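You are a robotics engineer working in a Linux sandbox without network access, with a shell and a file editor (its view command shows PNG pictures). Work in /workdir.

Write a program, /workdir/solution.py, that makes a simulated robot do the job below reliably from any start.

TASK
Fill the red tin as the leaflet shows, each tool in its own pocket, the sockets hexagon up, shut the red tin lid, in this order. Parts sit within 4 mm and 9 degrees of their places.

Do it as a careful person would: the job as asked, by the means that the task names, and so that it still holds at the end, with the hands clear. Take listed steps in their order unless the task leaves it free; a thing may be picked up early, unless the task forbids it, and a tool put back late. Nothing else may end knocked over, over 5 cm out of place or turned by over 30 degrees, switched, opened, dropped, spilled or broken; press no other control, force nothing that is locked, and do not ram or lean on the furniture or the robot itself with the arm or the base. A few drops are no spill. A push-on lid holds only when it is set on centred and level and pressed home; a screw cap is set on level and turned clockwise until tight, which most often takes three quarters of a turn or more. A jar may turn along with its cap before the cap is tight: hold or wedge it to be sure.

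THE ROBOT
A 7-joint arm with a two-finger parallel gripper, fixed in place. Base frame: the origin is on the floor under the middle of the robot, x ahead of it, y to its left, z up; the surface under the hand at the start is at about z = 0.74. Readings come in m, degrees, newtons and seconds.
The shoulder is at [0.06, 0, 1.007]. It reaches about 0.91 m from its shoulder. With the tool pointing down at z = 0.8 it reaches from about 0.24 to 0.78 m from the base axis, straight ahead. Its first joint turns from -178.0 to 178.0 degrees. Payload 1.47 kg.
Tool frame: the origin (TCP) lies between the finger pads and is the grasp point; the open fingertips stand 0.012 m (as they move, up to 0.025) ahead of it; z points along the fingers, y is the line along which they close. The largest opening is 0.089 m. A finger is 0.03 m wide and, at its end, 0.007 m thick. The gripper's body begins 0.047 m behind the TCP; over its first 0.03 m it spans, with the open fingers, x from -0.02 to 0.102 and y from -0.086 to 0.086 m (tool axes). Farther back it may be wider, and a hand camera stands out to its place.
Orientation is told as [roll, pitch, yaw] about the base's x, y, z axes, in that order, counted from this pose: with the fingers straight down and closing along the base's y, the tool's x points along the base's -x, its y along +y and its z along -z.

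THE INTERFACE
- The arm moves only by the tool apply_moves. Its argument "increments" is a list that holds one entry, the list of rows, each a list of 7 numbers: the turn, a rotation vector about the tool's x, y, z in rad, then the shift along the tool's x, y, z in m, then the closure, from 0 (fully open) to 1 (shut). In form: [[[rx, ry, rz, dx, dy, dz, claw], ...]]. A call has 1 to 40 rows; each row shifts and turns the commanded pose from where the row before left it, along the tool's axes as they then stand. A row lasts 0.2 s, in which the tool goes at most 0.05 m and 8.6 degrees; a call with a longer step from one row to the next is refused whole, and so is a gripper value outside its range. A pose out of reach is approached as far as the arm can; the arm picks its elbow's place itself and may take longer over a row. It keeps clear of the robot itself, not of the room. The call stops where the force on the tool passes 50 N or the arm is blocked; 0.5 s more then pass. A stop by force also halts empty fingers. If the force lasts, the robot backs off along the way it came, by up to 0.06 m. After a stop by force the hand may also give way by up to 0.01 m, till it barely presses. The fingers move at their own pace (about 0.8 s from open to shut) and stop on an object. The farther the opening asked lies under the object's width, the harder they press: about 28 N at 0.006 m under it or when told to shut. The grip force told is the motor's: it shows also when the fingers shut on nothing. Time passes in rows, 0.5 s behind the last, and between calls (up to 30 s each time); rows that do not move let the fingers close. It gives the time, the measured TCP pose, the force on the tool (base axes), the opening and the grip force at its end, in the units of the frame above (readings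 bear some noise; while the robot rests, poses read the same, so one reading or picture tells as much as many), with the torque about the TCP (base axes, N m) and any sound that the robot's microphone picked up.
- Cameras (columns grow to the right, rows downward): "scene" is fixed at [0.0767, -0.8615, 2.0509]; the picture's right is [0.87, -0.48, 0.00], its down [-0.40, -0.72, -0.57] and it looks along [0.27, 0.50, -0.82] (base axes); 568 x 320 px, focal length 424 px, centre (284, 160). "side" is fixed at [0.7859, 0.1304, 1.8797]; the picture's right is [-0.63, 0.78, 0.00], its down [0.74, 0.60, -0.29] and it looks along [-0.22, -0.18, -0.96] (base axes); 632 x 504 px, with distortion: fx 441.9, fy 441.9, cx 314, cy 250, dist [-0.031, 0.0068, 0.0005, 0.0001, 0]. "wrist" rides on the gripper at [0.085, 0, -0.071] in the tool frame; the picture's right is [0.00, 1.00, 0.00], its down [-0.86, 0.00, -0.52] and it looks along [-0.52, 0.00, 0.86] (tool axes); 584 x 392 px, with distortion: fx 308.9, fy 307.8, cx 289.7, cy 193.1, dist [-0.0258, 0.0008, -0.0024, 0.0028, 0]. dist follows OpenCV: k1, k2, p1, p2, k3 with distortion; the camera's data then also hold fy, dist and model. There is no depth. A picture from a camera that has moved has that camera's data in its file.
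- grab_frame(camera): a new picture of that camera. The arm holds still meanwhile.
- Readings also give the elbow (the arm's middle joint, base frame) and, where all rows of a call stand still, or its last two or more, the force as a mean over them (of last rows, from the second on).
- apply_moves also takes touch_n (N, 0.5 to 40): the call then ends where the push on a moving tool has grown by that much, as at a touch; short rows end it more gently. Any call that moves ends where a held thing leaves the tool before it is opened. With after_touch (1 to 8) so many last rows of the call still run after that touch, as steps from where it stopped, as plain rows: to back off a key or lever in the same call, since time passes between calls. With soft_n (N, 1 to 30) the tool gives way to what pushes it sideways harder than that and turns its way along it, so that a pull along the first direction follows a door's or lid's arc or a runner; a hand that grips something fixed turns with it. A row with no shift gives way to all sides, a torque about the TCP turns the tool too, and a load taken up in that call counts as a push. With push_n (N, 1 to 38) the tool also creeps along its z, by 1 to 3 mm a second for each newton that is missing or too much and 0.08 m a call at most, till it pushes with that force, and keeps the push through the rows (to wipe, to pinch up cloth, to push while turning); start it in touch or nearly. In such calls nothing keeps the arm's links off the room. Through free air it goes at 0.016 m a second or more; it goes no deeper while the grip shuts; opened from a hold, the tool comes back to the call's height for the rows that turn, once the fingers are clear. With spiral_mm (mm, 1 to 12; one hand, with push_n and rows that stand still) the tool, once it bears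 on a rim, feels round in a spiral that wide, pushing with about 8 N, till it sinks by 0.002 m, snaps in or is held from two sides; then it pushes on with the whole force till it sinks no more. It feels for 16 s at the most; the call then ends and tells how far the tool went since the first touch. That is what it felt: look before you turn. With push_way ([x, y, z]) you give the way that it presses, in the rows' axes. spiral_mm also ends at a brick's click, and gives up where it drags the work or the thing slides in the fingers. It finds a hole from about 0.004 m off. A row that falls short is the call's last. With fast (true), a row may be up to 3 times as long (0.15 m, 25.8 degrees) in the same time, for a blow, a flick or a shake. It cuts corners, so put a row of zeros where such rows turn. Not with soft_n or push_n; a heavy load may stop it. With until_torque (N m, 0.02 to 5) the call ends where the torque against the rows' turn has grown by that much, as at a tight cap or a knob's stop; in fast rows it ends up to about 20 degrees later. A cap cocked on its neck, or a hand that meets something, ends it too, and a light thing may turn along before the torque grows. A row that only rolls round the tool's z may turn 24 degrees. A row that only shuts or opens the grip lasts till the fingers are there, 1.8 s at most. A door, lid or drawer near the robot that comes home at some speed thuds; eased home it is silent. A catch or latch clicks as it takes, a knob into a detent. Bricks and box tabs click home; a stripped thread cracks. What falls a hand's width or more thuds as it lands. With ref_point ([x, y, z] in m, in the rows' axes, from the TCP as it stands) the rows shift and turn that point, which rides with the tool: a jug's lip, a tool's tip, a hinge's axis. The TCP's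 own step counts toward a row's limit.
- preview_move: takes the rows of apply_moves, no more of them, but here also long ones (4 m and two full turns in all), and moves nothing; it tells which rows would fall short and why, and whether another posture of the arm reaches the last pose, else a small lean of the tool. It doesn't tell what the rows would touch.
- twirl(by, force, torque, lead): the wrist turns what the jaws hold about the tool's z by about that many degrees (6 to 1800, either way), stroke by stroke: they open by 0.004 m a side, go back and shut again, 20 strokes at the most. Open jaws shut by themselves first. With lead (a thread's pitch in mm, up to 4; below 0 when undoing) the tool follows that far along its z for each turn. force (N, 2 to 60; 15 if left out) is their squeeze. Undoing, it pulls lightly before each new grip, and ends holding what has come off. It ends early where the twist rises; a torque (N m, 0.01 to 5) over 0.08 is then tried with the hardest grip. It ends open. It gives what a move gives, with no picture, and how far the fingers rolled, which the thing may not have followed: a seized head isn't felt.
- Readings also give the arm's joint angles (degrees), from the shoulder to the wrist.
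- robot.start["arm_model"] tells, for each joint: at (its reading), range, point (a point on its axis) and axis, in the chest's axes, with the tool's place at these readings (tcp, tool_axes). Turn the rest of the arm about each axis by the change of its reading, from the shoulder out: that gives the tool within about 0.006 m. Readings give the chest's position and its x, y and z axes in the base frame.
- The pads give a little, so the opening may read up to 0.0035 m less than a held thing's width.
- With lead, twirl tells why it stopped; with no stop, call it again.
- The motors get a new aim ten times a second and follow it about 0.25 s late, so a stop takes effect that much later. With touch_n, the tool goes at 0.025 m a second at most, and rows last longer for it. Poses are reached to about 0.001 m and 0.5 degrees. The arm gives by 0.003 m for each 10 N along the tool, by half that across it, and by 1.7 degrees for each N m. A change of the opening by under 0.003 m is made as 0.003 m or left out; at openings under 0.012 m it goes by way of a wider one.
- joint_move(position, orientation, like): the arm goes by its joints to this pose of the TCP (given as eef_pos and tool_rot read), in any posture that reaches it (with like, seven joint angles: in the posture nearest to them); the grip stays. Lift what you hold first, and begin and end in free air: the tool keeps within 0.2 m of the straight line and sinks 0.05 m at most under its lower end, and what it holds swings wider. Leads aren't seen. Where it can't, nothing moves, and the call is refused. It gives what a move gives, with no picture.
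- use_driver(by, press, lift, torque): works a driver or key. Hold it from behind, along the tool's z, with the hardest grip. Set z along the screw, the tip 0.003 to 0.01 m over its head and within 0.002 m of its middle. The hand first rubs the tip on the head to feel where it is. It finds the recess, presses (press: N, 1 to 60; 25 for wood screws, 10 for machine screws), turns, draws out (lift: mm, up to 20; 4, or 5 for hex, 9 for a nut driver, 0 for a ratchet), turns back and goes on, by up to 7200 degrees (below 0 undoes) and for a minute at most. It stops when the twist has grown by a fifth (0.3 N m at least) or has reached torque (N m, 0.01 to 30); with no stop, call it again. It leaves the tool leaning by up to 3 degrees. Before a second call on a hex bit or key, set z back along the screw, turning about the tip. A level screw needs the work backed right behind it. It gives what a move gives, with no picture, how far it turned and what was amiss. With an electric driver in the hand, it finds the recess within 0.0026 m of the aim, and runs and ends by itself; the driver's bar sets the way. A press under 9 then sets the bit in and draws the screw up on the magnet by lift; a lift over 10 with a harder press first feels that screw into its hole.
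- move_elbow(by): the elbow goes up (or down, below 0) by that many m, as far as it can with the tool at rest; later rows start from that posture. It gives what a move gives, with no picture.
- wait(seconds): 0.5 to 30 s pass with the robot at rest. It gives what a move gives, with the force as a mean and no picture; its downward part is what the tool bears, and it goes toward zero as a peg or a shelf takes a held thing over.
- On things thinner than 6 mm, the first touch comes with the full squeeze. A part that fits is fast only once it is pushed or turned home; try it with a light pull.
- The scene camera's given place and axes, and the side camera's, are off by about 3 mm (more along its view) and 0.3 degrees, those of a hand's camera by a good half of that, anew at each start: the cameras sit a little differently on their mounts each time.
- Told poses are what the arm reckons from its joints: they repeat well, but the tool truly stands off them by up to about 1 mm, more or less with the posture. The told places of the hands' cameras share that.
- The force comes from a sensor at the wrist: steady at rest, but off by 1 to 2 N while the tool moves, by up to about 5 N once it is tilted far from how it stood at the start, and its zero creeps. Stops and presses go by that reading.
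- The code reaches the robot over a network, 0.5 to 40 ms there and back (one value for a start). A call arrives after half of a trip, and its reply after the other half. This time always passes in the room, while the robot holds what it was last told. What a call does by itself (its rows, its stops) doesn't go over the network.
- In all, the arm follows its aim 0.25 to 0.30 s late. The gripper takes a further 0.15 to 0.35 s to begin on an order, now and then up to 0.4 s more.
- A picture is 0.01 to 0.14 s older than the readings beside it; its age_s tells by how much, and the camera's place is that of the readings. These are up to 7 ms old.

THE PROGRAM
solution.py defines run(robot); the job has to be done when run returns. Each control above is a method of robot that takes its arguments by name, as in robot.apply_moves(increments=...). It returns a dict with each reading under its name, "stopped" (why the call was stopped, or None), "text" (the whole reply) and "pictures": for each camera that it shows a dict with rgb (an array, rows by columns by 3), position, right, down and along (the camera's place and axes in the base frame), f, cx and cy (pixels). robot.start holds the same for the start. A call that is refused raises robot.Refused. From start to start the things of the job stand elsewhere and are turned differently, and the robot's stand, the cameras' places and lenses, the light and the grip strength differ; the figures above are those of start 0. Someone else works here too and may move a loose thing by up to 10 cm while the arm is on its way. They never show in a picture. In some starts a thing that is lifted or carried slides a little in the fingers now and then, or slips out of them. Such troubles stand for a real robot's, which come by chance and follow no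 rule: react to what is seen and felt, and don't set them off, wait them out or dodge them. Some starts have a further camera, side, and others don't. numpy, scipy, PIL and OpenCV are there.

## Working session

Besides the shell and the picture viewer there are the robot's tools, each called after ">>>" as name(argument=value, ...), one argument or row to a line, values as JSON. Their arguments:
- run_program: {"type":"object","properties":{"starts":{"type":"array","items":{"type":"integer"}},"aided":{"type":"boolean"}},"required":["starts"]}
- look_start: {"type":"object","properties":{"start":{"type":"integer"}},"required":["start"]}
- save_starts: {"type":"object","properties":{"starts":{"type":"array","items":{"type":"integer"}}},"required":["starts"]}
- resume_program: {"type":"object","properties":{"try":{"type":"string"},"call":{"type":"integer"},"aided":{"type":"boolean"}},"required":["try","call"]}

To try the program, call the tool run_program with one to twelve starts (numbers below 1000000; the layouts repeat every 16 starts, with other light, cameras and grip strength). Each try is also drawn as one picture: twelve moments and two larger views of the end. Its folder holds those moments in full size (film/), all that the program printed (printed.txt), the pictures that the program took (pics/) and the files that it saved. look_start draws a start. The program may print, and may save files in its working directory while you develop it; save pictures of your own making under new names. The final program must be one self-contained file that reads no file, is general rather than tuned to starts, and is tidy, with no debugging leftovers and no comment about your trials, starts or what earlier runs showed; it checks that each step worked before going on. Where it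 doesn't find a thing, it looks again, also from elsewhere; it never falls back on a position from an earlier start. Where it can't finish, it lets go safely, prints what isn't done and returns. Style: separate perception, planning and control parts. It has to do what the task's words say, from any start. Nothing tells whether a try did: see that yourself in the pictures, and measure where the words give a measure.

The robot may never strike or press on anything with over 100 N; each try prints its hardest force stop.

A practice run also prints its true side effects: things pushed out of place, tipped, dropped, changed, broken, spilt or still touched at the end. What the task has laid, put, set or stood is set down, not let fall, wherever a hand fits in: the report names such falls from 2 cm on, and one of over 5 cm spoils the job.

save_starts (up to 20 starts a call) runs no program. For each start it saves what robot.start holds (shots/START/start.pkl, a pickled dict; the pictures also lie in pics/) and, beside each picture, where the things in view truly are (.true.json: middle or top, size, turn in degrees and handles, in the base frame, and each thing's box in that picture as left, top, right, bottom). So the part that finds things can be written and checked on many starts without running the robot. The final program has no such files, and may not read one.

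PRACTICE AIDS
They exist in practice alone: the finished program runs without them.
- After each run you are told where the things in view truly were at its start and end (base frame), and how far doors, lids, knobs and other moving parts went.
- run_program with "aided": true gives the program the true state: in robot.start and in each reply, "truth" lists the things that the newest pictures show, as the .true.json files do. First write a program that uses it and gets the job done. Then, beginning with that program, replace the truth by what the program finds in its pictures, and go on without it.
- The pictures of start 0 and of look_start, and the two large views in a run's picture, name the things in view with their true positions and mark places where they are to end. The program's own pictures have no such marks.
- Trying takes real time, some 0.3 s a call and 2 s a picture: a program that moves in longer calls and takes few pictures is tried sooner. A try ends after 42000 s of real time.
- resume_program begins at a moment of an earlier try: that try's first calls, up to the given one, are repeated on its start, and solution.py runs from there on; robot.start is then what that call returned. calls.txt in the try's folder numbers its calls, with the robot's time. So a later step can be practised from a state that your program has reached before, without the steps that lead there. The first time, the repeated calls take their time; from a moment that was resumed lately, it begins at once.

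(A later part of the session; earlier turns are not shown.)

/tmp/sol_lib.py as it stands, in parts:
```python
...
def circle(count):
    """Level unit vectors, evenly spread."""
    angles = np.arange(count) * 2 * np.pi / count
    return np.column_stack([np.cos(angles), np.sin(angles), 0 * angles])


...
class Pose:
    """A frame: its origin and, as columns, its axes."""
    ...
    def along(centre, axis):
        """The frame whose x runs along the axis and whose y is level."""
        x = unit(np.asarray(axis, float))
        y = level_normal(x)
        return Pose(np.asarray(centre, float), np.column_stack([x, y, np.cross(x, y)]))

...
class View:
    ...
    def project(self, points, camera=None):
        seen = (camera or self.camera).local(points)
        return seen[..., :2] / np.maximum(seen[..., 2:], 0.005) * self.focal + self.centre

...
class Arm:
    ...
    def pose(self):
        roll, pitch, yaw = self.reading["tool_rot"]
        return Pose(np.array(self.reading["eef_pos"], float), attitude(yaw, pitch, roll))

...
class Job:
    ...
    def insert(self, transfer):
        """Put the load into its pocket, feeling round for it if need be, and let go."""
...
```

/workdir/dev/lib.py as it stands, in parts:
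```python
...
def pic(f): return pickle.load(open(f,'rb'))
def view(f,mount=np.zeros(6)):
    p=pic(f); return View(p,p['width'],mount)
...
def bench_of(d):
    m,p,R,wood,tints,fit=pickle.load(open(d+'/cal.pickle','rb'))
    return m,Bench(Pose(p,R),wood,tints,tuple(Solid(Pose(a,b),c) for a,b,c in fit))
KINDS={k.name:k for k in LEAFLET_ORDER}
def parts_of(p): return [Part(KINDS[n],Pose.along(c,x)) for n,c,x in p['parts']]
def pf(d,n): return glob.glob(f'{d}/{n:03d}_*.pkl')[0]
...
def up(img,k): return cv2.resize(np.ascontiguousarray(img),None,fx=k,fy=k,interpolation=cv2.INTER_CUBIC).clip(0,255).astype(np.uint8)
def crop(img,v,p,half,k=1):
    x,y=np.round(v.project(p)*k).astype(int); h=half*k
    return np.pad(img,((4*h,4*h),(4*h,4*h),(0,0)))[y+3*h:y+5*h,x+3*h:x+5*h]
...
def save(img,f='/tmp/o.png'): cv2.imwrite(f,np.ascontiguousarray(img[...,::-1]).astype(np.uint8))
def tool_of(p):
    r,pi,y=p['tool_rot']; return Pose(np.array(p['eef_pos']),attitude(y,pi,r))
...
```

View /tmp/o.png

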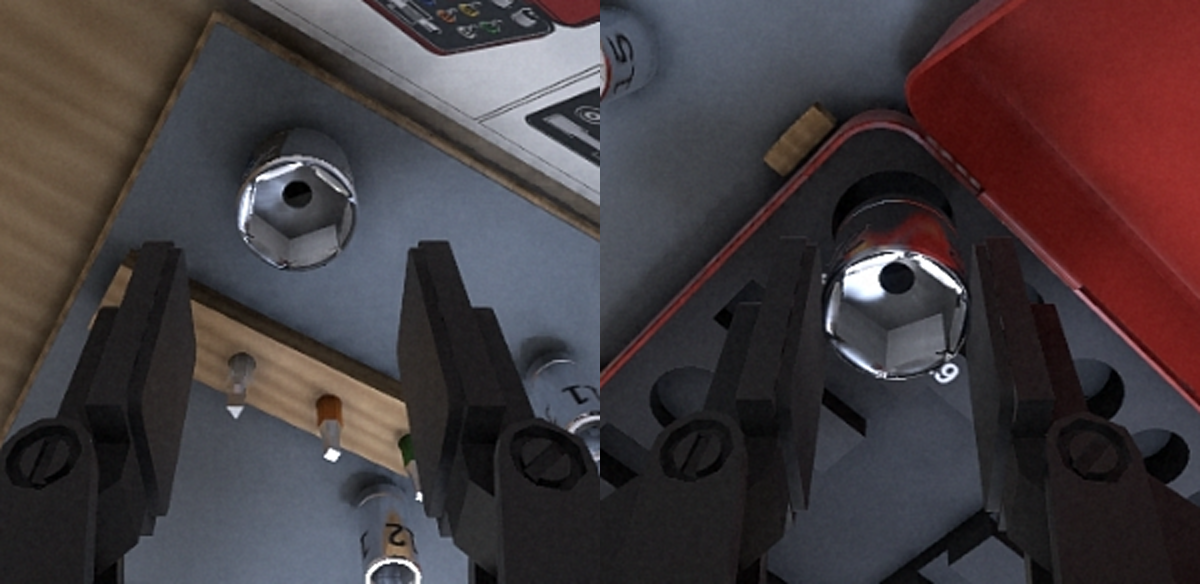

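```bash
cd /workdir && cat dev/lib.py | head -40; sed -n 1,187p src/c_views.py; grep -n "def search_offsets" -A16 src/p_planning.py
```

```text
import glob,pickle,os,sys,time
src=''.join(open(f).read() for f in sorted(glob.glob('/workdir/src/[a-y]_*.py')))
open('/tmp/sol_lib.py','w').write(src)
sys.path.insert(0,'/tmp')
from sol_lib import *
import sol_lib as S
np.set_printoptions(precision=2,suppress=True,linewidth=170)
def pic(f): return pickle.load(open(f,'rb'))
def view(f,mount=np.zeros(6)):
    p=pic(f); return View(p,p['width'],mount)
NUM={'twenty-two':22,'nineteen':19,'seventeen':17,'fifteen':15,'fourteen':14,'thirteen':13,'twelve':12,'eleven':11,'ten':10}
def size(k): return int(k.name[:2])
def kind_of(name):
    w=name.split()
    if 'leaflet' in name: return None
    if 'socket' in name: return next(k for k in SOCKETS if size(k)==NUM[w[0]])
    if w[-1]=='bit': return next(k for k in BITS if k.colour==w[0])
    if w[-1]=='ratchet': return RATCHETS[w[0]=='small']
    if w[-1]=='extension': return EXTENSIONS[w[0]=='short']
def short(k): return k.name.replace(' ','')[:9]
def cal(d):
    m,p,R=pickle.load(open(d+'/cal.pickle','rb'))[:3]; return m,Pose(p,R)
def bench_of(d):
    m,p,R,wood,tints,fit=pickle.load(open(d+'/cal.pickle','rb'))
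    return m,Bench(Pose(p,R),wood,tints,tuple(Solid(Pose(a,b),c) for a,b,c in fit))
KINDS={k.name:k for k in LEAFLET_ORDER}
def parts_of(p): return [Part(KINDS[n],Pose.along(c,x)) for n,c,x in p['parts']]
def pf(d,n): return glob.glob(f'{d}/{n:03d}_*.pkl')[0]
def draw(img,v,part,col=(0,255,0),k=1):
    for s in part_solids(part):
        cv2.polylines(img,[cv2.convexHull(np.round((v.project(s.corners())+.5)*k-.5).astype(np.int32))],True,col,1)
def up(img,k): return cv2.resize(np.ascontiguousarray(img),None,fx=k,fy=k,interpolation=cv2.INTER_CUBIC).clip(0,255).astype(np.uint8)
def crop(img,v,p,half,k=1):
    x,y=np.round(v.project(p)*k).astype(int); h=half*k
    return np.pad(img,((4*h,4*h),(4*h,4*h),(0,0)))[y+3*h:y+5*h,x+3*h:x+5*h]
def evimg(e): return (np.dstack([e.maps[...,BRIGHT],e.maps[...,ANY],0.4*e.maps[...,KNOWN]])*255).clip(0,255).astype(np.uint8)
def save(img,f='/tmp/o.png'): cv2.imwrite(f,np.ascontiguousarray(img[...,::-1]).astype(np.uint8))
def tool_of(p):
    r,pi,y=p['tool_rot']; return Pose(np.array(p['eef_pos']),attitude(y,pi,r))
def truth_parts(p,fresh=False):
# ======================================================================================
# Perception: cameras and the tin
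# ======================================================================================

class View:
    """A picture, freed of distortion, with its camera. `mount` corrects the told place: shift, then rotation vector."""

    def __init__(self, picture, opening=None, mount=np.zeros(6)):
        self.picture, self.opening = picture, opening
        left, _, right = np.linalg.svd(np.column_stack([picture["right"], picture["down"], picture["along"]]))
        self.told = Pose(np.array(picture["position"], float), left @ right)
        self.camera = self.corrected(mount)
        self.focal = np.array([picture["f"], picture.get("fy", picture["f"])])
        self.centre = np.array([picture["cx"], picture["cy"]])
        raw = np.asarray(picture["rgb"], np.uint8)
        lens = np.array([[self.focal[0], 0, self.centre[0]], [0, self.focal[1], self.centre[1]], [0, 0, 1]])
        bend = np.array(picture.get("dist", np.zeros(5)), float)
        maps = cv2.initUndistortRectifyMap(lens, bend, None, lens, raw.shape[1::-1], cv2.CV_32FC1)
        self.rgb = cv2.remap(raw, *maps, cv2.INTER_CUBIC, borderMode=cv2.BORDER_REPLICATE)

    def corrected(self, mount):
        return self.told @ Pose(mount[:3], Rotation.from_rotvec(mount[3:]).as_matrix())

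    def project(self, points, camera=None):
        seen = (camera or self.camera).local(points)
        return seen[..., :2] / np.maximum(seen[..., 2:], 0.005) * self.focal + self.centre

    @staticmethod
    def sample(image, pixels):
        """The image's values at the pixels; zero outside it."""
        flat = np.asarray(pixels, np.float32).reshape(-1, 2)
        grid = np.pad(flat, ((0, -len(flat) % 1024), (0, 0))).reshape(-1, 1024, 2)
        values = cv2.remap(image, grid, None, cv2.INTER_LINEAR).reshape(grid.shape[0] * 1024, -1)
        return values[:len(flat)].reshape(pixels.shape[:-1] + image.shape[2:])

    def at(self, image, points):
        return self.sample(image, self.project(points))

    def cover(self, mask, corners, value=0):
        """Paint the outline of a convex solid into a mask."""
        cv2.fillConvexPoly(mask, cv2.convexHull(np.round(self.project(corners)).astype(np.int32)), value)

    @cached_property
    def free(self):
        """1 where the picture is not hidden by the fingers."""
        mask = np.ones(self.rgb.shape[:2], np.float32)
        if self.opening is not None:
            down = np.cross(CAMERA_LOOKS, (0, 1, 0))
            tool = self.told @ Pose(CAMERA_MOUNT, np.column_stack([(0, 1, 0), down, CAMERA_LOOKS])).inverse()
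            tip, gap = fingertip_reach(self.opening), self.opening / 2
            for side, (front, back, inner, outer, half) in product((-1, 1), FINGER_BLOCKS):
                corners = product((-half, half), (side * (gap + inner), side * (gap + outer)), (tip - front, tip - back))
                self.cover(mask, tool.point(list(corners)))
        return cv2.erode(mask, np.ones((5, 5)), borderValue=0)

    @property
    def rays(self):
        """The line of sight of every pixel."""
        columns, rows = (np.arange(size) for size in self.rgb.shape[1::-1])
        right, down, along = self.camera.R.T
        sideways = np.outer((columns - self.centre[0]) / self.focal[0], right) + along
        return sideways.astype(np.float32) + np.outer((rows - self.centre[1]) / self.focal[1], down).astype(np.float32)[:, None]

    def shows(self, solid):
        return solid.met_by(self.camera.p, self.rays)

    @property
    def tone(self):
        """Per pixel: lightness, warmth (red against blue) and greenness, on a log scale."""
        red, green, blue = np.moveaxis(np.log(cv2.GaussianBlur(self.rgb.astype(np.float32), (0, 0), 0.7) + 12), -1, 0)
        return np.dstack([(red + green + blue) / 3, red - blue, green - (red + blue) / 2])

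    @cached_property
    def grey(self):
        return self.rgb.mean(axis=2, dtype=np.float32)

    @cached_property
    def brightness(self):
        return self.rgb.max(axis=2).astype(np.float32)


# A finger as blocks: from and to behind its tip, from and to outside its pad, half width.
FINGER_BLOCKS = np.array([(0, 37, 0, 7.5, 15), (11, 40, 3, 14, 15), (38, 56, 3, 20, 15), (54, 75, 3, 32, 16)]) * MM


def plane_grid(frame, u_range, v_range, step, w=0.0):
    """Points of a level grid in a frame; rows follow u, columns follow v."""
    u, v = np.meshgrid(np.arange(*u_range, step), np.arange(*v_range, step), indexing="ij")
    return frame.point(np.stack([u, v, np.zeros_like(u) + w], -1))


def foam_pattern(uv):
    """How bright the foam is at these places: dark but for its rings and numbers."""
    from_ring = np.linalg.norm(uv[..., None, :2] - RING_MARKS[:, :2], axis=-1).min(-1)
    on_number = np.all(np.abs(uv[..., None, :2] - NUMBER_MARKS[:, :2]) < (4 * MM, 6 * MM), axis=-1).any(-1)
    return (((from_ring > RING_HOLE) & (from_ring < RING_RADIUS)) + 0.4 * on_number).astype(np.float32)


def find_tin(view):
    """The tin's rough frame from the pattern of its foam, or None."""
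    step, radius = 2 * MM, 0.15
    height = NOMINAL_TABLE_Z - TABLE_W
    ground = plane_grid(Pose(np.zeros(3), np.eye(3)), (0.1, 1.05), (-0.9, 0.9), step, height)
    picture = cv2.GaussianBlur(view.at(view.brightness, ground), (0, 0), 1.0)
    picture = np.log(picture + 20)
    flat = plane_grid(Pose(np.zeros(3), np.eye(3)), (-radius, radius), (-radius, radius), step)
    best = (0.0, None)
    for yaw in range(-60, 61, 3):
        local = flat @ turn(UP, yaw)
        inside = (np.abs(local[..., 1]) < TIN_HALF[1] - 8 * MM) & (np.abs(local[..., 0] - 10 * MM) < 40 * MM)
        pattern = cv2.GaussianBlur(foam_pattern(local), (0, 0), 1.0)
        match = cv2.matchTemplate(picture, pattern, cv2.TM_CCOEFF_NORMED, mask=inside.astype(np.float32))
        match = np.where(np.abs(match) <= 1, match, 0)
        row, column = np.unravel_index(match.argmax(), match.shape)
        if match[row, column] > best[0]:
            best = (match[row, column], Pose(ground[row, column] + (radius, radius, 0), turn(UP, yaw)))
    return best[1] if best[0] > 0.55 else None


def sight_marks(view, tin, wanted, slack=0):
    """The marks on the foam that a view shows whole: their numbers and their pixels.

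    Each mark's window is drawn `slack` times onto the bright spot near it before it is measured.
    """
    offsets = plane_grid(Pose(np.zeros(3), np.eye(3)), (-0.011, 0.0111), (-0.011, 0.0111), 0.25 * MM)
    found, pixels = [], []
    for index in wanted:
        if index < len(NUMBER_MARKS):
            size = np.max(np.abs(offsets[..., :2]) / (6.2 * MM, 9 * MM), axis=-1)
        else:
            size = np.linalg.norm(offsets, axis=-1) / (10.5 * MM)
        window, border, place = size < 1, (size < 1) & (size > 0.92), MARKS[index]
        for _ in range(slack + 1):
            where = view.project(tin.point(place + offsets))
            patch = view.sample(view.brightness, where)
            dark, bright = np.percentile(patch[window], (25, 97))
            weight = np.clip((patch - dark) / max(bright - dark, 1) - 0.15, 0, 0.7) * window
            place = place + np.tensordot(weight, offsets, 2) / max(weight.sum(), 1e-6)
        whole = view.sample(view.free, where)[window].min() > 0.5 and weight[border].mean() < 0.03
        if whole and bright > 1.35 * dark + 10:
            found.append(index)
            pixels.append(view.project(tin.point(place)))
    return found, np.reshape(pixels, (-1, 2))


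def nudged(tin, change):
    return Pose(tin.p + change[:3], turn(UP, np.degrees(change[3])) @ tin.R)


def calibrate(views, tin, height=None):
    """The camera's mount and the tin's frame that explain the marks in all views, and the misfit in pixels.

    `height` is the foam's, once it has been felt.
    """
    mount, misfit = np.zeros(6), np.inf
    doubt = np.array([3 * MM] * 3 + [np.radians(0.3)] * 3)
    for slack in (3, 2, 1):
        views = [View(view.picture, view.opening, mount) for view in views]
        sightings = [sight_marks(view, tin, range(len(MARKS)), slack) for view in views]
        if sum(len(found) for found, _ in sightings) < 20:
            return mount, tin, np.inf

        def errors(x):
            moved = nudged(tin, x[6:])
            gaps = [view.project(moved.point(MARKS[found]), view.corrected(x[:6])) - pixels
                    for view, (found, pixels) in zip(views, sightings)]
            lifted = 0 if height is None else (moved.p[2] - height) / (0.5 * MM)
            return np.r_[np.concatenate(gaps).ravel(), 0.5 * x[:6] / doubt, [lifted] * 20]

        fit = least_squares(errors, np.r_[mount, np.zeros(4)], x_scale=MM, loss="soft_l1", f_scale=0.5)
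        mount, tin, misfit = fit.x[:6], nudged(tin, fit.x[6:]), np.median(np.abs(fit.fun))
    return mount, tin, misfit


def relocate_tin(view, tin, wanted):
    """The tin's frame as this one view sees it, which takes out the arm's own error there."""
    found, pixels = sight_marks(view, tin, wanted, slack=2)
    if len(found) < 2:
        return tin
    doubt = np.array([2 * MM, 2 * MM, 0.7 * MM, np.radians(0.3)])

    def errors(x):
        return np.r_[(view.project(nudged(tin, x).point(MARKS[found])) - pixels).ravel(), 0.3 * x / doubt]

    return nudged(tin, least_squares(errors, np.zeros(4), x_scale=MM, loss="cauchy", f_scale=0.5).x)


428:def search_offsets(kind, seat):
429-    """Where to try for a pocket, one after the other: a spiral for round pockets, mostly along for long ones."""
430-    if kind.upright:
431-        return [0.5 * MM * np.sqrt(count) * turn(UP, 137.5 * count)[:, 0] for count in range(22)]
432-    steps = [*product((0, 0.8, -0.8), (0, 0.8, -0.8)), *product((1.6, -1.6, 2.5, -2.5, 3.5, -3.5), [0])]
433-    return [(along * seat.x + across * seat.y) * MM for along, across in steps]
434-
435-
436-def sight_lines(ahead, bearings, slope=0.65):
437-    """Directions to look from, in order of preference: at these bearings from a level direction, then steeper ones."""
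438-    sides = [turn(UP, bearing) @ ahead for bearing in bearings]
439-    return [unit(UP + lean * side) for lean in (slope, slope / 2) for side in sides] + [UP]
440-
441-
442-def lid_swing(tin, start, end):
443-    """Tool poses that swing the lid by its tab, with one clear of it at either end, or None.
444-
```

```bash
cd /workdir && cat > dev/t_198.py <<'E'
import sys; sys.path.insert(0,'/workdir/dev')
from lib import *
d='runs/045_start198'; m,b=bench_of(d); T=[]
for n in (49,50):
    p=pic(pf(d,n)); v=view(pf(d,n),m); img=up(v.rgb,4); k=KINDS['22 mm socket']
    if p['held']: pose=tool_of(p)@Pose.along(p['held'][1],p['held'][2])
    else: pose=[q for q in parts_of(p) if q.kind is k][0].pose
    for s in (-1,1):
        pts=pose.p+pose.x*s*k.half_length+k.radius*circle(48)
        cv2.polylines(img,[np.round((v.project(pts)+.5)*4-.5).astype(np.int32)],True,(0,255,0),1)
    T.append(crop(img,v,pose.p,75,4))
save(np.hstack(T))
E
python3 dev/t_198.py
```

```text
(no output)
```

View /tmp/o.png

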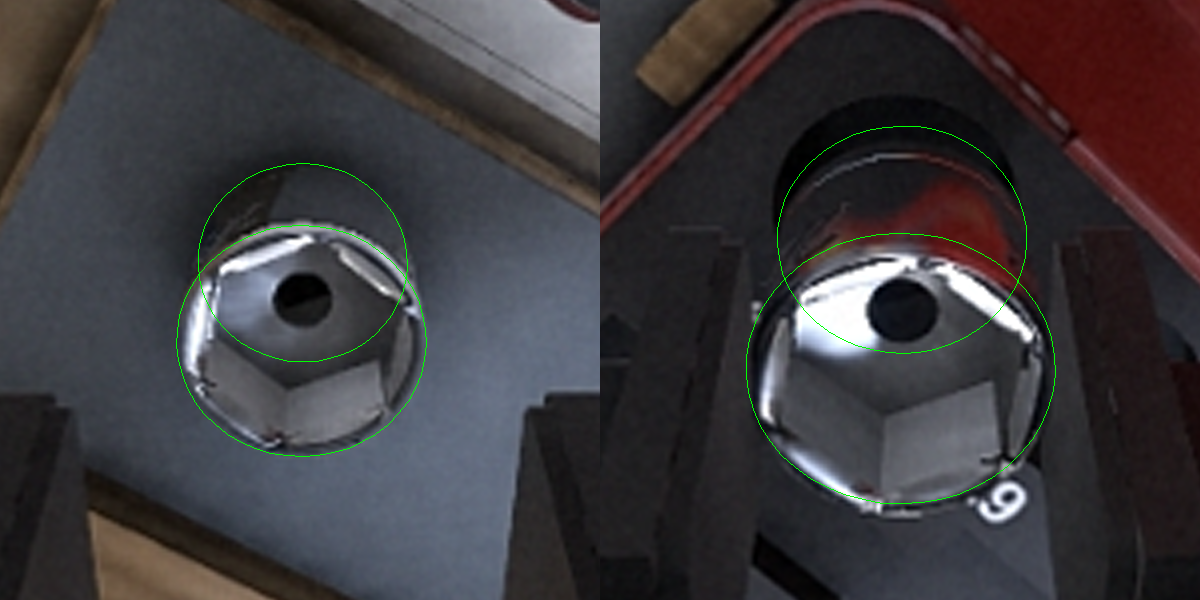

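```bash
cd /workdir && cat src/f_details.py; grep -h "## confirm" runs/0[3-4]*/log.txt | grep socket | grep -v REFUTED | grep "1.0\] [0-9]" | awk '{print $NF}' | cut -d/ -f2 | sort -n | uniq -c | tr '\n' ';'
```

```text
# ======================================================================================
# Perception: which tool it is, and which way up
# ======================================================================================

SHANK_SHADE = np.array([-0.55, 0.15, 0.05])      # the tone of a bit's side less that of its ring
CLEAR_RIM = 0.15                                 # the least contrast of a standing socket's upper edge


@dataclass(frozen=True)
class Rim:
    """The upper edge of a standing socket."""
    centre: np.ndarray
    axis: np.ndarray
    radius: float
    contrast: float = 0.0

    @staticmethod
    def of(socket):
        axis = socket.pose.x * np.sign(socket.pose.x[2])
        return Rim(socket.pose.p + socket.kind.half_length * axis, axis, socket.kind.radius)

    def socket(self):
        kind = min(SOCKETS, key=lambda kind: abs(kind.radius - 0.2 * MM - self.radius))
        return Part(kind, Pose.along(self.centre - kind.half_length * self.axis, self.axis))


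def fit_rim(views, rim, shift, rise=0.0, tilt=0.0, grow=0.0):
    """The circle near the given one that is brightest just inside and darkest just outside."""
    frame = Pose.along(rim.centre, rim.axis)
    ring = circle(48)[:, :2] @ frame.R[:, 1:].T

    def tilted(changes):
        return Rotation.from_rotvec(changes[:, 3:5] @ frame.R[:, 1:].T).as_matrix()

    def rate(changes):
        spokes, total, seen = ring @ tilted(changes).transpose(0, 2, 1), 0, 1e-3
        for view in views:
            band = max(0.9 * np.linalg.norm(view.camera.p - rim.centre) / view.focal[0], 0.4 * MM)
            inner, outer = (view.at(view.grey, rim.centre + changes[:, None, :3] + spokes * (rim.radius + changes[:, None, 5:] + side))
                            for side in (-band, band))
            clear = view.at(view.free, rim.centre + rim.radius * ring) > 0.5
            step = (inner - outer) / (inner + outer + 60)
            total, seen = total + (step / np.sqrt(np.abs(step) + 0.05)) @ clear, seen + clear.sum()
        return total / seen

    best = climb(rate, np.array([shift, shift, rise, np.radians(tilt), np.radians(tilt), grow]), rounds=14)[None]
    return Rim(rim.centre + best[0, :3], tilted(best)[0] @ rim.axis, rim.radius + best[0, 5], rate(best)[0])


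def find_rim(views, socket):
    """The rim of a socket that stands about there, upright unless it clearly leans or is raised."""
    rough = Rim.of(socket)
    upright = max((fit_rim(views, replace(rough, radius=rough.radius + more), 1.2 * MM, grow=0.8 * MM)
                   for more in (-1.5 * MM, 0, 1.5 * MM)), key=lambda rim: rim.contrast)
    leaning = max((fit_rim(views, replace(upright, centre=upright.centre + UP * rise), 1.2 * MM, 2 * MM, 10, 0.6 * MM)
                   for rise in (-4 * MM, 0, 4 * MM)), key=lambda rim: rim.contrast)
    for _ in range(2):
        leaning = fit_rim(views, leaning, 1 * MM, 1.5 * MM, 8, 0.5 * MM)
    if leaning.contrast < 1.25 * upright.contrast or angle_between(leaning.axis, UP) > 32:
        return upright
    return leaning if angle_between(leaning.axis, UP) > 6 else replace(leaning, axis=UP)


def ring_size(view, rim):
    """The diameter of the bright ring on a socket's top, and the weight that this reading deserves.

    The ring is hard to measure where it mirrors the dark hand.
    """
    step = 0.1 * MM
    spokes = circle(48)[:, :2] @ Pose.along(rim.centre, rim.axis).R[:, 1:].T
    spokes = spokes[view.at(view.free, rim.centre + rim.radius * spokes) > 0.5]
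    if len(spokes) < 16:
        return 2 * rim.radius - 2 * MM, (3 * MM) ** -2
    radii = rim.radius - 0.9 * MM + np.arange(-40, 41) * step
    grey = view.at(view.grey, rim.centre + spokes[:, None] * radii[:, None])
    blur = 1.2 * np.linalg.norm(view.camera.p - rim.centre) / view.focal[0] / step
    ridge = -ndimage.gaussian_filter1d(grey, blur, axis=1, order=2) * blur ** 2
    peak = 27 + ridge.mean(axis=0)[27:54].argmax()
    clarity = np.percentile(ridge[:, peak] / (grey[:, peak] + 30), 25)
    return 2 * radii[peak], (0.15 * MM + 0.9 * MM * max(1 - clarity / 0.075, 0) ** 1.5) ** -2


def fit_lying(evidences, bench, socket):
    """A socket on its side that fits the evidence about as well as this standing one, or None."""
    middle = socket.pose.p + UP * (socket.kind.radius - socket.kind.half_length)
    best = max((fit_part(evidences, bench, Part(socket.kind, Pose.along(middle, axis)), 2.5 * MM) for axis in circle(12)[:6]),
               key=lambda match: match.score)
    return best.part if best.quality > Match.of(evidences, socket).quality - 0.1 else None


def near_side(view, part, radius, along, around):
    """Points on the side of a part that faces the camera; rows go round it, columns along it."""
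    facing = unit(part.pose.local(view.camera.p) * (0, 1, 1))
    spokes = np.outer(np.cos(np.radians(around)), facing) + np.outer(np.sin(np.radians(around)), np.cross(facing, (1, 0, 0)))
    return part.pose.point(radius * spokes[:, None] + np.outer(along, (1, 0, 0)))


def hexagon_ahead(views, socket):
    """Above zero if the socket's axis points to its hexagon: its number is printed on that half."""
    along, votes = np.arange(-13, 13.1, 0.25) * MM, []
    half = (along > 1.4 * MM) & (along < 7.6 * MM)
    for view in views:
        points = near_side(view, socket, socket.kind.radius - 0.3 * MM, along, np.linspace(-55, 55, 31))
        if view.at(view.free, points).min() > 0.5 and 15 < angle_between(socket.pose.x, view.camera.p - socket.pose.p) < 165:
            detail = np.abs(ndimage.gaussian_filter1d(np.log(view.at(view.grey, points) + 25), 2.5, axis=1, order=1))
            votes.append(np.log((detail[:, half].mean() + 1e-3) / (detail[:, half[::-1]].mean() + 1e-3)))
    return np.mean(votes) if votes else 0.0


def shank_tint(views, bit):
    """The tone of a bit's painted shank."""
    tones = [view.at(view.tone, near_side(view, bit, 3.2 * MM, np.linspace(-2.5, 2.5, 5) * MM, np.linspace(-30, 30, 5)))
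             for view in views]
    return np.median(np.reshape(tones, (-1, 3)), axis=0)


def tint_gap(a, b):
    return np.linalg.norm((a - b) / (0.8, 0.25, 0.1))


@dataclass(eq=False)
class Sighting:
    """A loose tool as last seen. A socket's size and a bit's colour are known only from a close look."""
    part: Part
    studied: bool = False
    out_of_reach: bool = False
    failed_grips: list = field(default_factory=list)
    rings: list = field(default_factory=list)       # readings of a socket's ring, with their weights
    tint: np.ndarray = None

    @property
    def given_up(self):
        return self.out_of_reach or len(self.failed_grips) >= 4

    def misfit(self, kind, bench):
        """How unlike a kind of its family it is."""
        if kind.family == "bit":
            return tint_gap(self.tint, bench.tints[kind.colour] + SHANK_SHADE) ** 2
        if kind.family == "socket":
            sizes, weights = np.transpose(self.rings + [(self.part.kind.ring, (2.5 * MM) ** -2)])
            return np.sum(np.log1p((sizes - kind.ring) ** 2 * weights / 4))
        return float(self.part.kind is not kind)


def identify(sightings, kinds, bench):
    """The sighting for each kind, so that the whole family fits best."""
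    misfits = np.array([[sighting.misfit(kind, bench) + 3 * sighting.given_up for sighting in sightings] for kind in kinds])
    return {kinds[row]: sightings[column] for row, column in zip(*linear_sum_assignment(misfits))}


def study(views, bench, place, missing, others):
    """The tool that close views show at about this place, or None."""
    found = find_parts(views, bench, bench.tin.local(place)[:2, None] + (-0.016, 0.016), missing, others)
    if not found:
        return None
    evidences = [Evidence(view, bench, others) for view in views]
    part = min(found, key=lambda match: np.linalg.norm((match.part.pose.p - place)[:2])).part
    part = fit_part(evidences, bench, part, 1.5 * MM).part
    if part.kind.family == "bit":
        sunk = bench.floor(part.pose.p) + part.kind.radius - part.pose.p[2]
        if 0 < sunk < 2 * MM and not part.standing:
            part = replace(part, pose=part.pose.moved(UP * sunk))
        return Sighting(part, studied=True, tint=shank_tint(views, part))
    if part.kind.family != "socket":
        return Sighting(part, studied=True)
    if part.standing:
        rim = find_rim(views, part)
        if rim.contrast > CLEAR_RIM and hexagon_ahead(views, rim.socket()) < -0.2:
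            return Sighting(rim.socket().reversed(), studied=True)
        laid = None if rim.contrast > CLEAR_RIM else fit_lying(evidences, bench, part)
        if laid is None:
            return Sighting(rim.socket(), studied=True, rings=[ring_size(view, rim) for view in views])
        part = laid
    return Sighting(part if hexagon_ahead(views, part) > 0 else part.reversed(), studied=True)


def confirm(view, bench, sighting, others):
    """Whether a last look before the grip still shows a tool in its place; a socket is measured once more."""
    part = sighting.part
    if part.kind.family == "socket" and not part.fallen:
        rim = fit_rim([view], Rim.of(part), 0.7 * MM, grow=0.3 * MM)
        shift = rim.centre - Rim.of(part).centre
        if rim.contrast > CLEAR_RIM and np.linalg.norm(shift) < 2.5 * MM:
            sighting.part = Part(part.kind, part.pose.moved(shift))
            sighting.rings.append(ring_size(view, rim))
            return True
    match = Match.of([Evidence(view, bench, others)], part)
    return match.quality > 0.4 or match.views < 0.1


def lies_across(views, tin, bit_kind):
    """Whether something lies over a bit's pocket: it then crosses a circle round it at the same place in all views."""
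    around = tin.point(bit_kind.seat.p * (1, 1, 0) + UP * bit_kind.radius + 1.5 * RING_RADIUS * circle(48))
    unlike = []
    for view in views:
        tone = view.at(view.tone, around)
        off = (tone - np.median(tone, axis=0)) / FOAM_SCATTER
        off[:, 0] = np.maximum(off[:, 0], 0)
        unlike.append(np.linalg.norm(off, axis=1) * (view.at(view.free, around) > 0.5))
    return len(views) > 1 and ndimage.uniform_filter1d(np.min(unlike, axis=0), 3, mode="wrap").max() > 1


def in_its_seat(views, bench, kind, others):
    """Whether close views show this kind of tool where it belongs."""
    seated = Part(kind, bench.tin @ kind.seat)
    if kind.family == "bit":
        tint = shank_tint(views, seated)
        filled = tint_gap(tint, bench.tints[kind.colour] + SHANK_SHADE) < tint_gap(tint, bench.tints["hole"])
        return filled and not lies_across(views, bench.tin, kind)
    if kind.family == "socket":
        rim = fit_rim(views, Rim.of(seated), 0.7 * MM, 1 * MM, grow=0.3 * MM)
        return rim.contrast > CLEAR_RIM and np.linalg.norm(rim.centre - Rim.of(seated).centre) < 3.5 * MM
    match = fit_part([Evidence(view, bench, others) for view in views], bench, seated, 2 * MM)
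    return match.quality > 0.35 and match.part.at_home(bench.tin)


def lid_angle(view, tin):
    """The angle at which the lid best covers what is red in a view from above."""
    red = soft(view.tone @ (0, 0.5, -2) / 0.8) - 0.5

    def covered(angle):
        return np.sum((red * view.free)[view.shows(lid_solid(tin, angle))])

    rough = max(np.arange(0, LID_OPEN + 1, 5), key=covered)
    return max(np.clip(rough + np.arange(-4, 5), 0, LID_OPEN), key=covered)


    242 0.1;     11 0.2;      9 0.3;      8 0.4;      6 0.5;      4 0.6;      4 0.7;      4 0.8;      5 1.0;      4 1.1;      1 1.4;      1 1.5;      1 1.7;      1 1.8;      2 2.2;      1 2.6;
```

```bash
cd /workdir && python3 - <<'E'
import glob,re,numpy as np
R=[]
for f in sorted(glob.glob('runs/0[2-4]*/log.txt')):
    st=[];cur=None
    for l in open(f):
        m=re.search(r'socket \[(.*?)\] ax \[0.0, 0.0, 1.0\]',l)
        if l.startswith('## study') and m: st.append(np.array(m[1].split(),float))
        elif l.startswith('## plan_step'): cur=None; pl=l
        elif l.startswith('## confirm') and m and 'REFUTED' not in l and st and 'SEAT' in pl:
            p=np.array(m[1].split(),float); q=min(st[::-1],key=lambda s:round(np.linalg.norm(s-p)/4))
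            mm=re.findall(r'[\d.]+/([\d.]+)',l)
            if mm: cur=[float(mm[-1]),np.linalg.norm(p-q),0,f[5:17],l.split()[2],pl.split('pick')[1][:18]]; R.append(cur)
        elif cur and l.startswith('## lower'): cur[2]+=1
for lo,hi in((0,.15),(.15,.45),(.45,.9),(.9,3)):
    S=[r for r in R if lo<=r[0]<hi and r[2]]
    print(lo,hi,len(S),'shift',np.percentile([r[1] for r in S],[50,90]).round(2),'tries',np.mean([r[2] for r in S]).round(2),'>3:',np.mean([r[2]>3 for r in S]).round(2))
for r in R:
    if r[2]>5: print(r)
E
```

```text
0 0.15 614 shift [0.32 0.64] tries 1.14 >3: 0.0
0.15 0.45 81 shift [0.41 0.72] tries 1.19 >3: 0.02
0.45 0.9 44 shift [0.52 1.22] tries 1.52 >3: 0.07
0.9 3 52 shift [1.07 1.67] tries 3.21 >3: 0.1
[0.7, np.float64(1.2369316876852898), 7, '020_start96/', '11', ' [-90. -12.   0.] ']
[1.0, np.float64(1.7117242768623564), 24, '024_start128', '22', ' [150.  12.   0.] ']
[1.1, np.float64(0.0), 23, '027_start140', '22', ' [150.  12.   0.] ']
[1.0, np.float64(0.0), 23, '027_start140', '19', ' [180.   0.   0.] ']
[0.1, np.float64(1.1401754250991578), 16, '028_start147', '10', ' [90.  0.  0.] pla']
[1.2, np.float64(1.969771560359236), 23, '029_start159', '22', ' [150.  12.   0.] ']
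[0.5, np.float64(1.118033988749915), 6, '036_start176', '11', ' [-90. -12.   0.] ']
[0.1, np.float64(0.5830951894845304), 7, '036_start182', '19', ' [-90.   0.   0.] ']
[1.8, np.float64(1.280624847486577), 23, '045_start198', '22', ' [-150.   12.    0']
```

```bash
cd /workdir && cat > dev/t_picks.py <<'E'
import glob,re,numpy as np,collections
R=[]
for f in sorted(glob.glob('runs/0[2-4]*/log.txt')):
    st=[];cur=None;n=0
    for l in open(f):
        m=re.search(r'socket \[(.*?)\] ax \[0.0, 0.0, 1.0\]',l)
        if ' pic ' in l and not l.startswith('##'): n=int(l.split()[2])
        if l.startswith('## study') and m: st.append(np.array(m[1].split(),float))
        elif l.startswith('## plan_step'): cur=None; pl=l
        elif l.startswith('## confirm') and m and 'REFUTED' not in l and st and 'SEAT' in pl:
            p=np.array(m[1].split(),float); q=min(st[::-1],key=lambda s:round(np.linalg.norm(s-p)/4))
            mm=re.findall(r'[\d.]+/([\d.]+)',l); a=re.findall(r'\[(.*?)\]',pl)
            if mm: cur=dict(sig=float(mm[-1]),shift=(p-q)[:2].round(1).tolist(),tries=0,run=f[5:-8],size=l.split()[2],pick=[int(float(x)) for x in a[0].split()],place=[int(float(x)) for x in a[1].split()],at=p[:2].round().tolist(),pic=n); R.append(cur)
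        elif cur and l.startswith('## lower'): cur['tries']+=1
if __name__=='__main__':
    c=collections.defaultdict(list)
    for r in R:
        if r['tries']: c[r['pick'][1]].append(r['tries'])
    for k,v in sorted(c.items()): print(k,sorted(collections.Counter(v).items()))
    for r in R:
        if r['tries'] and (r['tries']>2 or r['pick'][1]>0 and r['size'] in('22','19')): print(*r.values())
E
python3 dev/t_picks.py
```

```text
-18 [(1, 4)]
-12 [(1, 7), (2, 3), (4, 1), (6, 1), (7, 1)]
-6 [(1, 6), (2, 4)]
-2 [(1, 2)]
0 [(1, 640), (2, 67), (3, 2), (4, 1), (5, 2), (7, 1), (16, 1), (23, 1)]
6 [(1, 13), (2, 3)]
12 [(1, 27), (2, 2), (23, 3), (24, 1)]
0.7 [0.3, -0.3] 1 020_start108 22 [-135, 6, 0] [-150, 6, 0] [185.0, 359.0] 105
1.0 [1.6, -0.1] 1 020_start111 22 [150, 12, 0] [180, 12, 0] [189.0, 348.0] 48
0.4 [0.5, 0.3] 5 020_start111 19 [150, 0, 0] [90, 0, 0] [-92.0, 175.0] 52
1.0 [1.3, 0.0] 1 020_start96 22 [150, 12, 0] [180, 12, 0] [193.0, 338.0] 53
0.7 [0.3, 1.2] 7 020_start96 11 [-90, -12, 0] [-90, -12, 0] [171.0, 182.0] 93
1.4 [1.6, 0.1] 1 020_start99 22 [150, 12, 0] [180, 12, 0] [193.0, 270.0] 58
1.0 [1.6, -0.5] 1 021_start112 22 [150, 12, 0] [180, 12, 0] [192.0, 339.0] 53
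1.4 [1.2, -0.2] 1 021_start115 22 [150, 12, 0] [180, 12, 0] [193.0, 270.0] 58
0.3 [-0.5, 0.3] 2 021_start118 22 [-90, 6, 0] [-90, 6, 0] [183.0, 246.0] 72
2.6 [0.5, -0.2] 1 021_start122 22 [180, 12, 0] [180, 12, 0] [177.0, 293.0] 54
1.0 [1.7, -0.2] 24 024_start128 22 [150, 12, 0] [180, 12, 0] [193.0, 338.0] 53
0.8 [-0.1, 0.8] 4 024_start128 11 [-90, -12, 0] [-90, -12, 0] [170.0, 181.0] 100
1.1 [1.9, 0.3] 1 024_start131 22 [150, 12, 0] [180, 12, 0] [193.0, 270.0] 58
1.7 [0.6, -0.5] 1 024_start132 22 [-180, 12, 0] [-180, 12, 0] [178.0, 268.0] 59
1.2 [1.1, 0.1] 1 024_start133 22 [150, 12, 0] [180, 12, 0] [193.0, 247.0] 58
1.6 [0.5, 0.0] 1 027_start138 22 [-180, 12, 0] [-180, 12, 0] [177.0, 293.0] 54
1.5 [1.3, 1.3] 1 027_start139 22 [-150, 12, 0] [180, 12, 0] [189.0, 340.0] 53
1.1 [0.0, 0.0] 23 027_start140 22 [150, 12, 0] [180, 12, 0] [210.0, 208.0] 90
1.0 [0.0, 0.0] 23 027_start140 19 [180, 0, 0] [-90, 0, 0] [-120.0, 223.0] 134
2.1 [0.9, -1.1] 1 027_start143 22 [150, 12, 0] [-180, 12, 0] [189.0, 347.0] 48
1.0 [1.5, -0.1] 1 028_start144 22 [150, 12, 0] [180, 12, 0] [192.0, 338.0] 113
3.1 [0.5, 0.5] 2 028_start147 22 [-150, 12, 0] [-180, 12, 0] [193.0, 270.0] 118
0.1 [-0.2, -0.5] 3 028_start147 19 [90, 0, 0] [90, 0, 0] [-151.0, -101.0] 122
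0.1 [-0.7, -0.9] 16 028_start147 10 [90, 0, 0] [90, 0, 0] [-189.0, -260.0] 300
1.6 [1.2, 0.2] 1 028_start148 22 [-180, 12, 0] [-180, 12, 0] [178.0, 268.0] 59
1.8 [1.1, 0.3] 1 028_start149 22 [150, 12, 0] [180, 12, 0] [193.0, 247.0] 58
3.1 [0.6, 0.7] 1 028_start150 22 [-150, 12, 0] [180, 12, 0] [193.0, 319.0] 48
1.6 [0.5, 0.1] 1 029_start154 22 [180, 12, 0] [180, 12, 0] [178.0, 293.0] 102
1.2 [0.6, 1.3] 1 029_start155 22 [-150, 12, 0] [180, 12, 0] [188.0, 340.0] 53
0.1 [-0.1, 0.2] 5 029_start155 19 [90, 0, 0] [90, 0, 0] [-97.0, 239.0] 57
1.3 [0.2, 0.1] 1 029_start156 22 [-135, 6, 0] [-150, 6, 0] [185.0, 360.0] 48
1.2 [1.8, -0.8] 23 029_start159 22 [150, 12, 0] [180, 12, 0] [190.0, 348.0] 102
0.6 [0.0, 0.0] 1 030_start153 22 [-150, 12, 0] [-150, 12, 0] [183.0, 451.0] 71
0.9 [1.0, 0.6] 1 030_start154 22 [-165, 12, 0] [-165, 12, 0] [178.0, 294.0] 49
1.7 [0.7, 0.2] 1 031_start164 22 [-150, 6, 0] [-135, 6, 0] [177.0, 268.0] 60
1.0 [0.7, -0.2] 1 031_start166 22 [-150, 12, 0] [-135, 12, 0] [194.0, 318.0] 49
1.3 [0.4, -0.2] 2 032_start164 22 [-150, 6, 0] [-135, 6, 0] [178.0, 268.0] 64
1.1 [1.0, 0.9] 2 033_start166 22 [-150, 12, 0] [-135, 12, 0] [194.0, 319.0] 180
0.8 [0.5, -0.2] 2 034_start153 22 [-135, 6, 0] [-135, 6, 0] [171.0, 379.0] 49
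1.7 [0.3, -0.1] 1 034_start154 22 [-165, 12, 0] [-165, 12, 0] [177.0, 293.0] 67
0.6 [0.5, -0.4] 1 035_start169 22 [-135, 6, 0] [-135, 6, 0] [171.0, 379.0] 49
2.2 [0.3, -0.8] 1 035_start170 22 [-165, 12, 0] [-165, 12, 0] [177.0, 292.0] 55
1.5 [0.4, 1.3] 1 035_start171 22 [-150, 12, 0] [-150, 12, 0] [189.0, 340.0] 54
1.0 [0.1, 0.0] 1 035_start172 22 [-135, 6, 0] [-135, 6, 0] [185.0, 359.0] 49
0.2 [0.2, 0.7] 4 035_start174 15 [-90, 0, 0] [-90, 0, 0] [190.0, 228.0] 104
0.5 [0.2, 1.1] 6 036_start176 11 [-90, -12, 0] [-90, -12, 0] [171.0, 181.0] 94
0.1 [0.0, -0.1] 3 036_start178 13 [90, 0, 0] [90, 0, 0] [-132.0, 174.0] 79
0.7 [0.7, -0.5] 1 036_start180 22 [-150, 6, 0] [-135, 6, 0] [177.0, 268.0] 60
2.6 [0.9, 0.2] 1 036_start182 22 [-150, 12, 0] [-135, 12, 0] [193.0, 319.0] 49
0.1 [-0.3, 0.5] 7 036_start182 19 [-90, 0, 0] [-90, 0, 0] [-23.0, 265.0] 53
1.8 [1.0, 0.8] 23 045_start198 22 [-150, 12, 0] [-135, 12, 0] [193.0, 319.0] 49
1.1 [0.5, -0.4] 1 045_start201 22 [-135, 6, 0] [-135, 6, 0] [171.0, 379.0] 49
2.2 [0.5, 0.2] 1 045_start202 22 [-165, 12, 0] [-165, 12, 0] [177.0, 294.0] 55
1.4 [0.8, 1.0] 1 045_start203 22 [-150, 12, 0] [-150, 12, 0] [188.0, 340.0] 54
1.0 [0.4, -0.2] 1 045_start204 22 [-135, 6, 0] [-135, 6, 0] [186.0, 359.0] 101
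```

```bash
cd /workdir && cat > dev/t_198.py <<'E'
import sys; sys.path.insert(0,'/workdir/dev')
from lib import *
T=[]
for d,n in (('045_start198',50),('045_start203',55),('045_start202',56),('036_start182',50),('045_start204',102),('045_start206',0)):
    d='runs/'+d; m,b=bench_of(d)
    f=pf(d,n) if n else sorted(glob.glob(d+'/*22mmsocke_insert.pkl'))[0]
    p=pic(f); v=view(f,m); img=up(v.rgb,4); k=KINDS['22 mm socket']
    pose=tool_of(p)@Pose.along(p['held'][1],p['held'][2])
    for s in (-1,1):
        pts=pose.p+pose.x*s*k.half_length+k.radius*circle(48)
        cv2.polylines(img,[np.round((v.project(pts)+.5)*4-.5).astype(np.int32)],True,(0,255,0),1)
    T.append(crop(img,v,pose.p,58,4))
save(np.vstack([np.hstack(T[:3]),np.hstack(T[3:])]))
E
python3 dev/t_198.py
```

```text
(no output)
```

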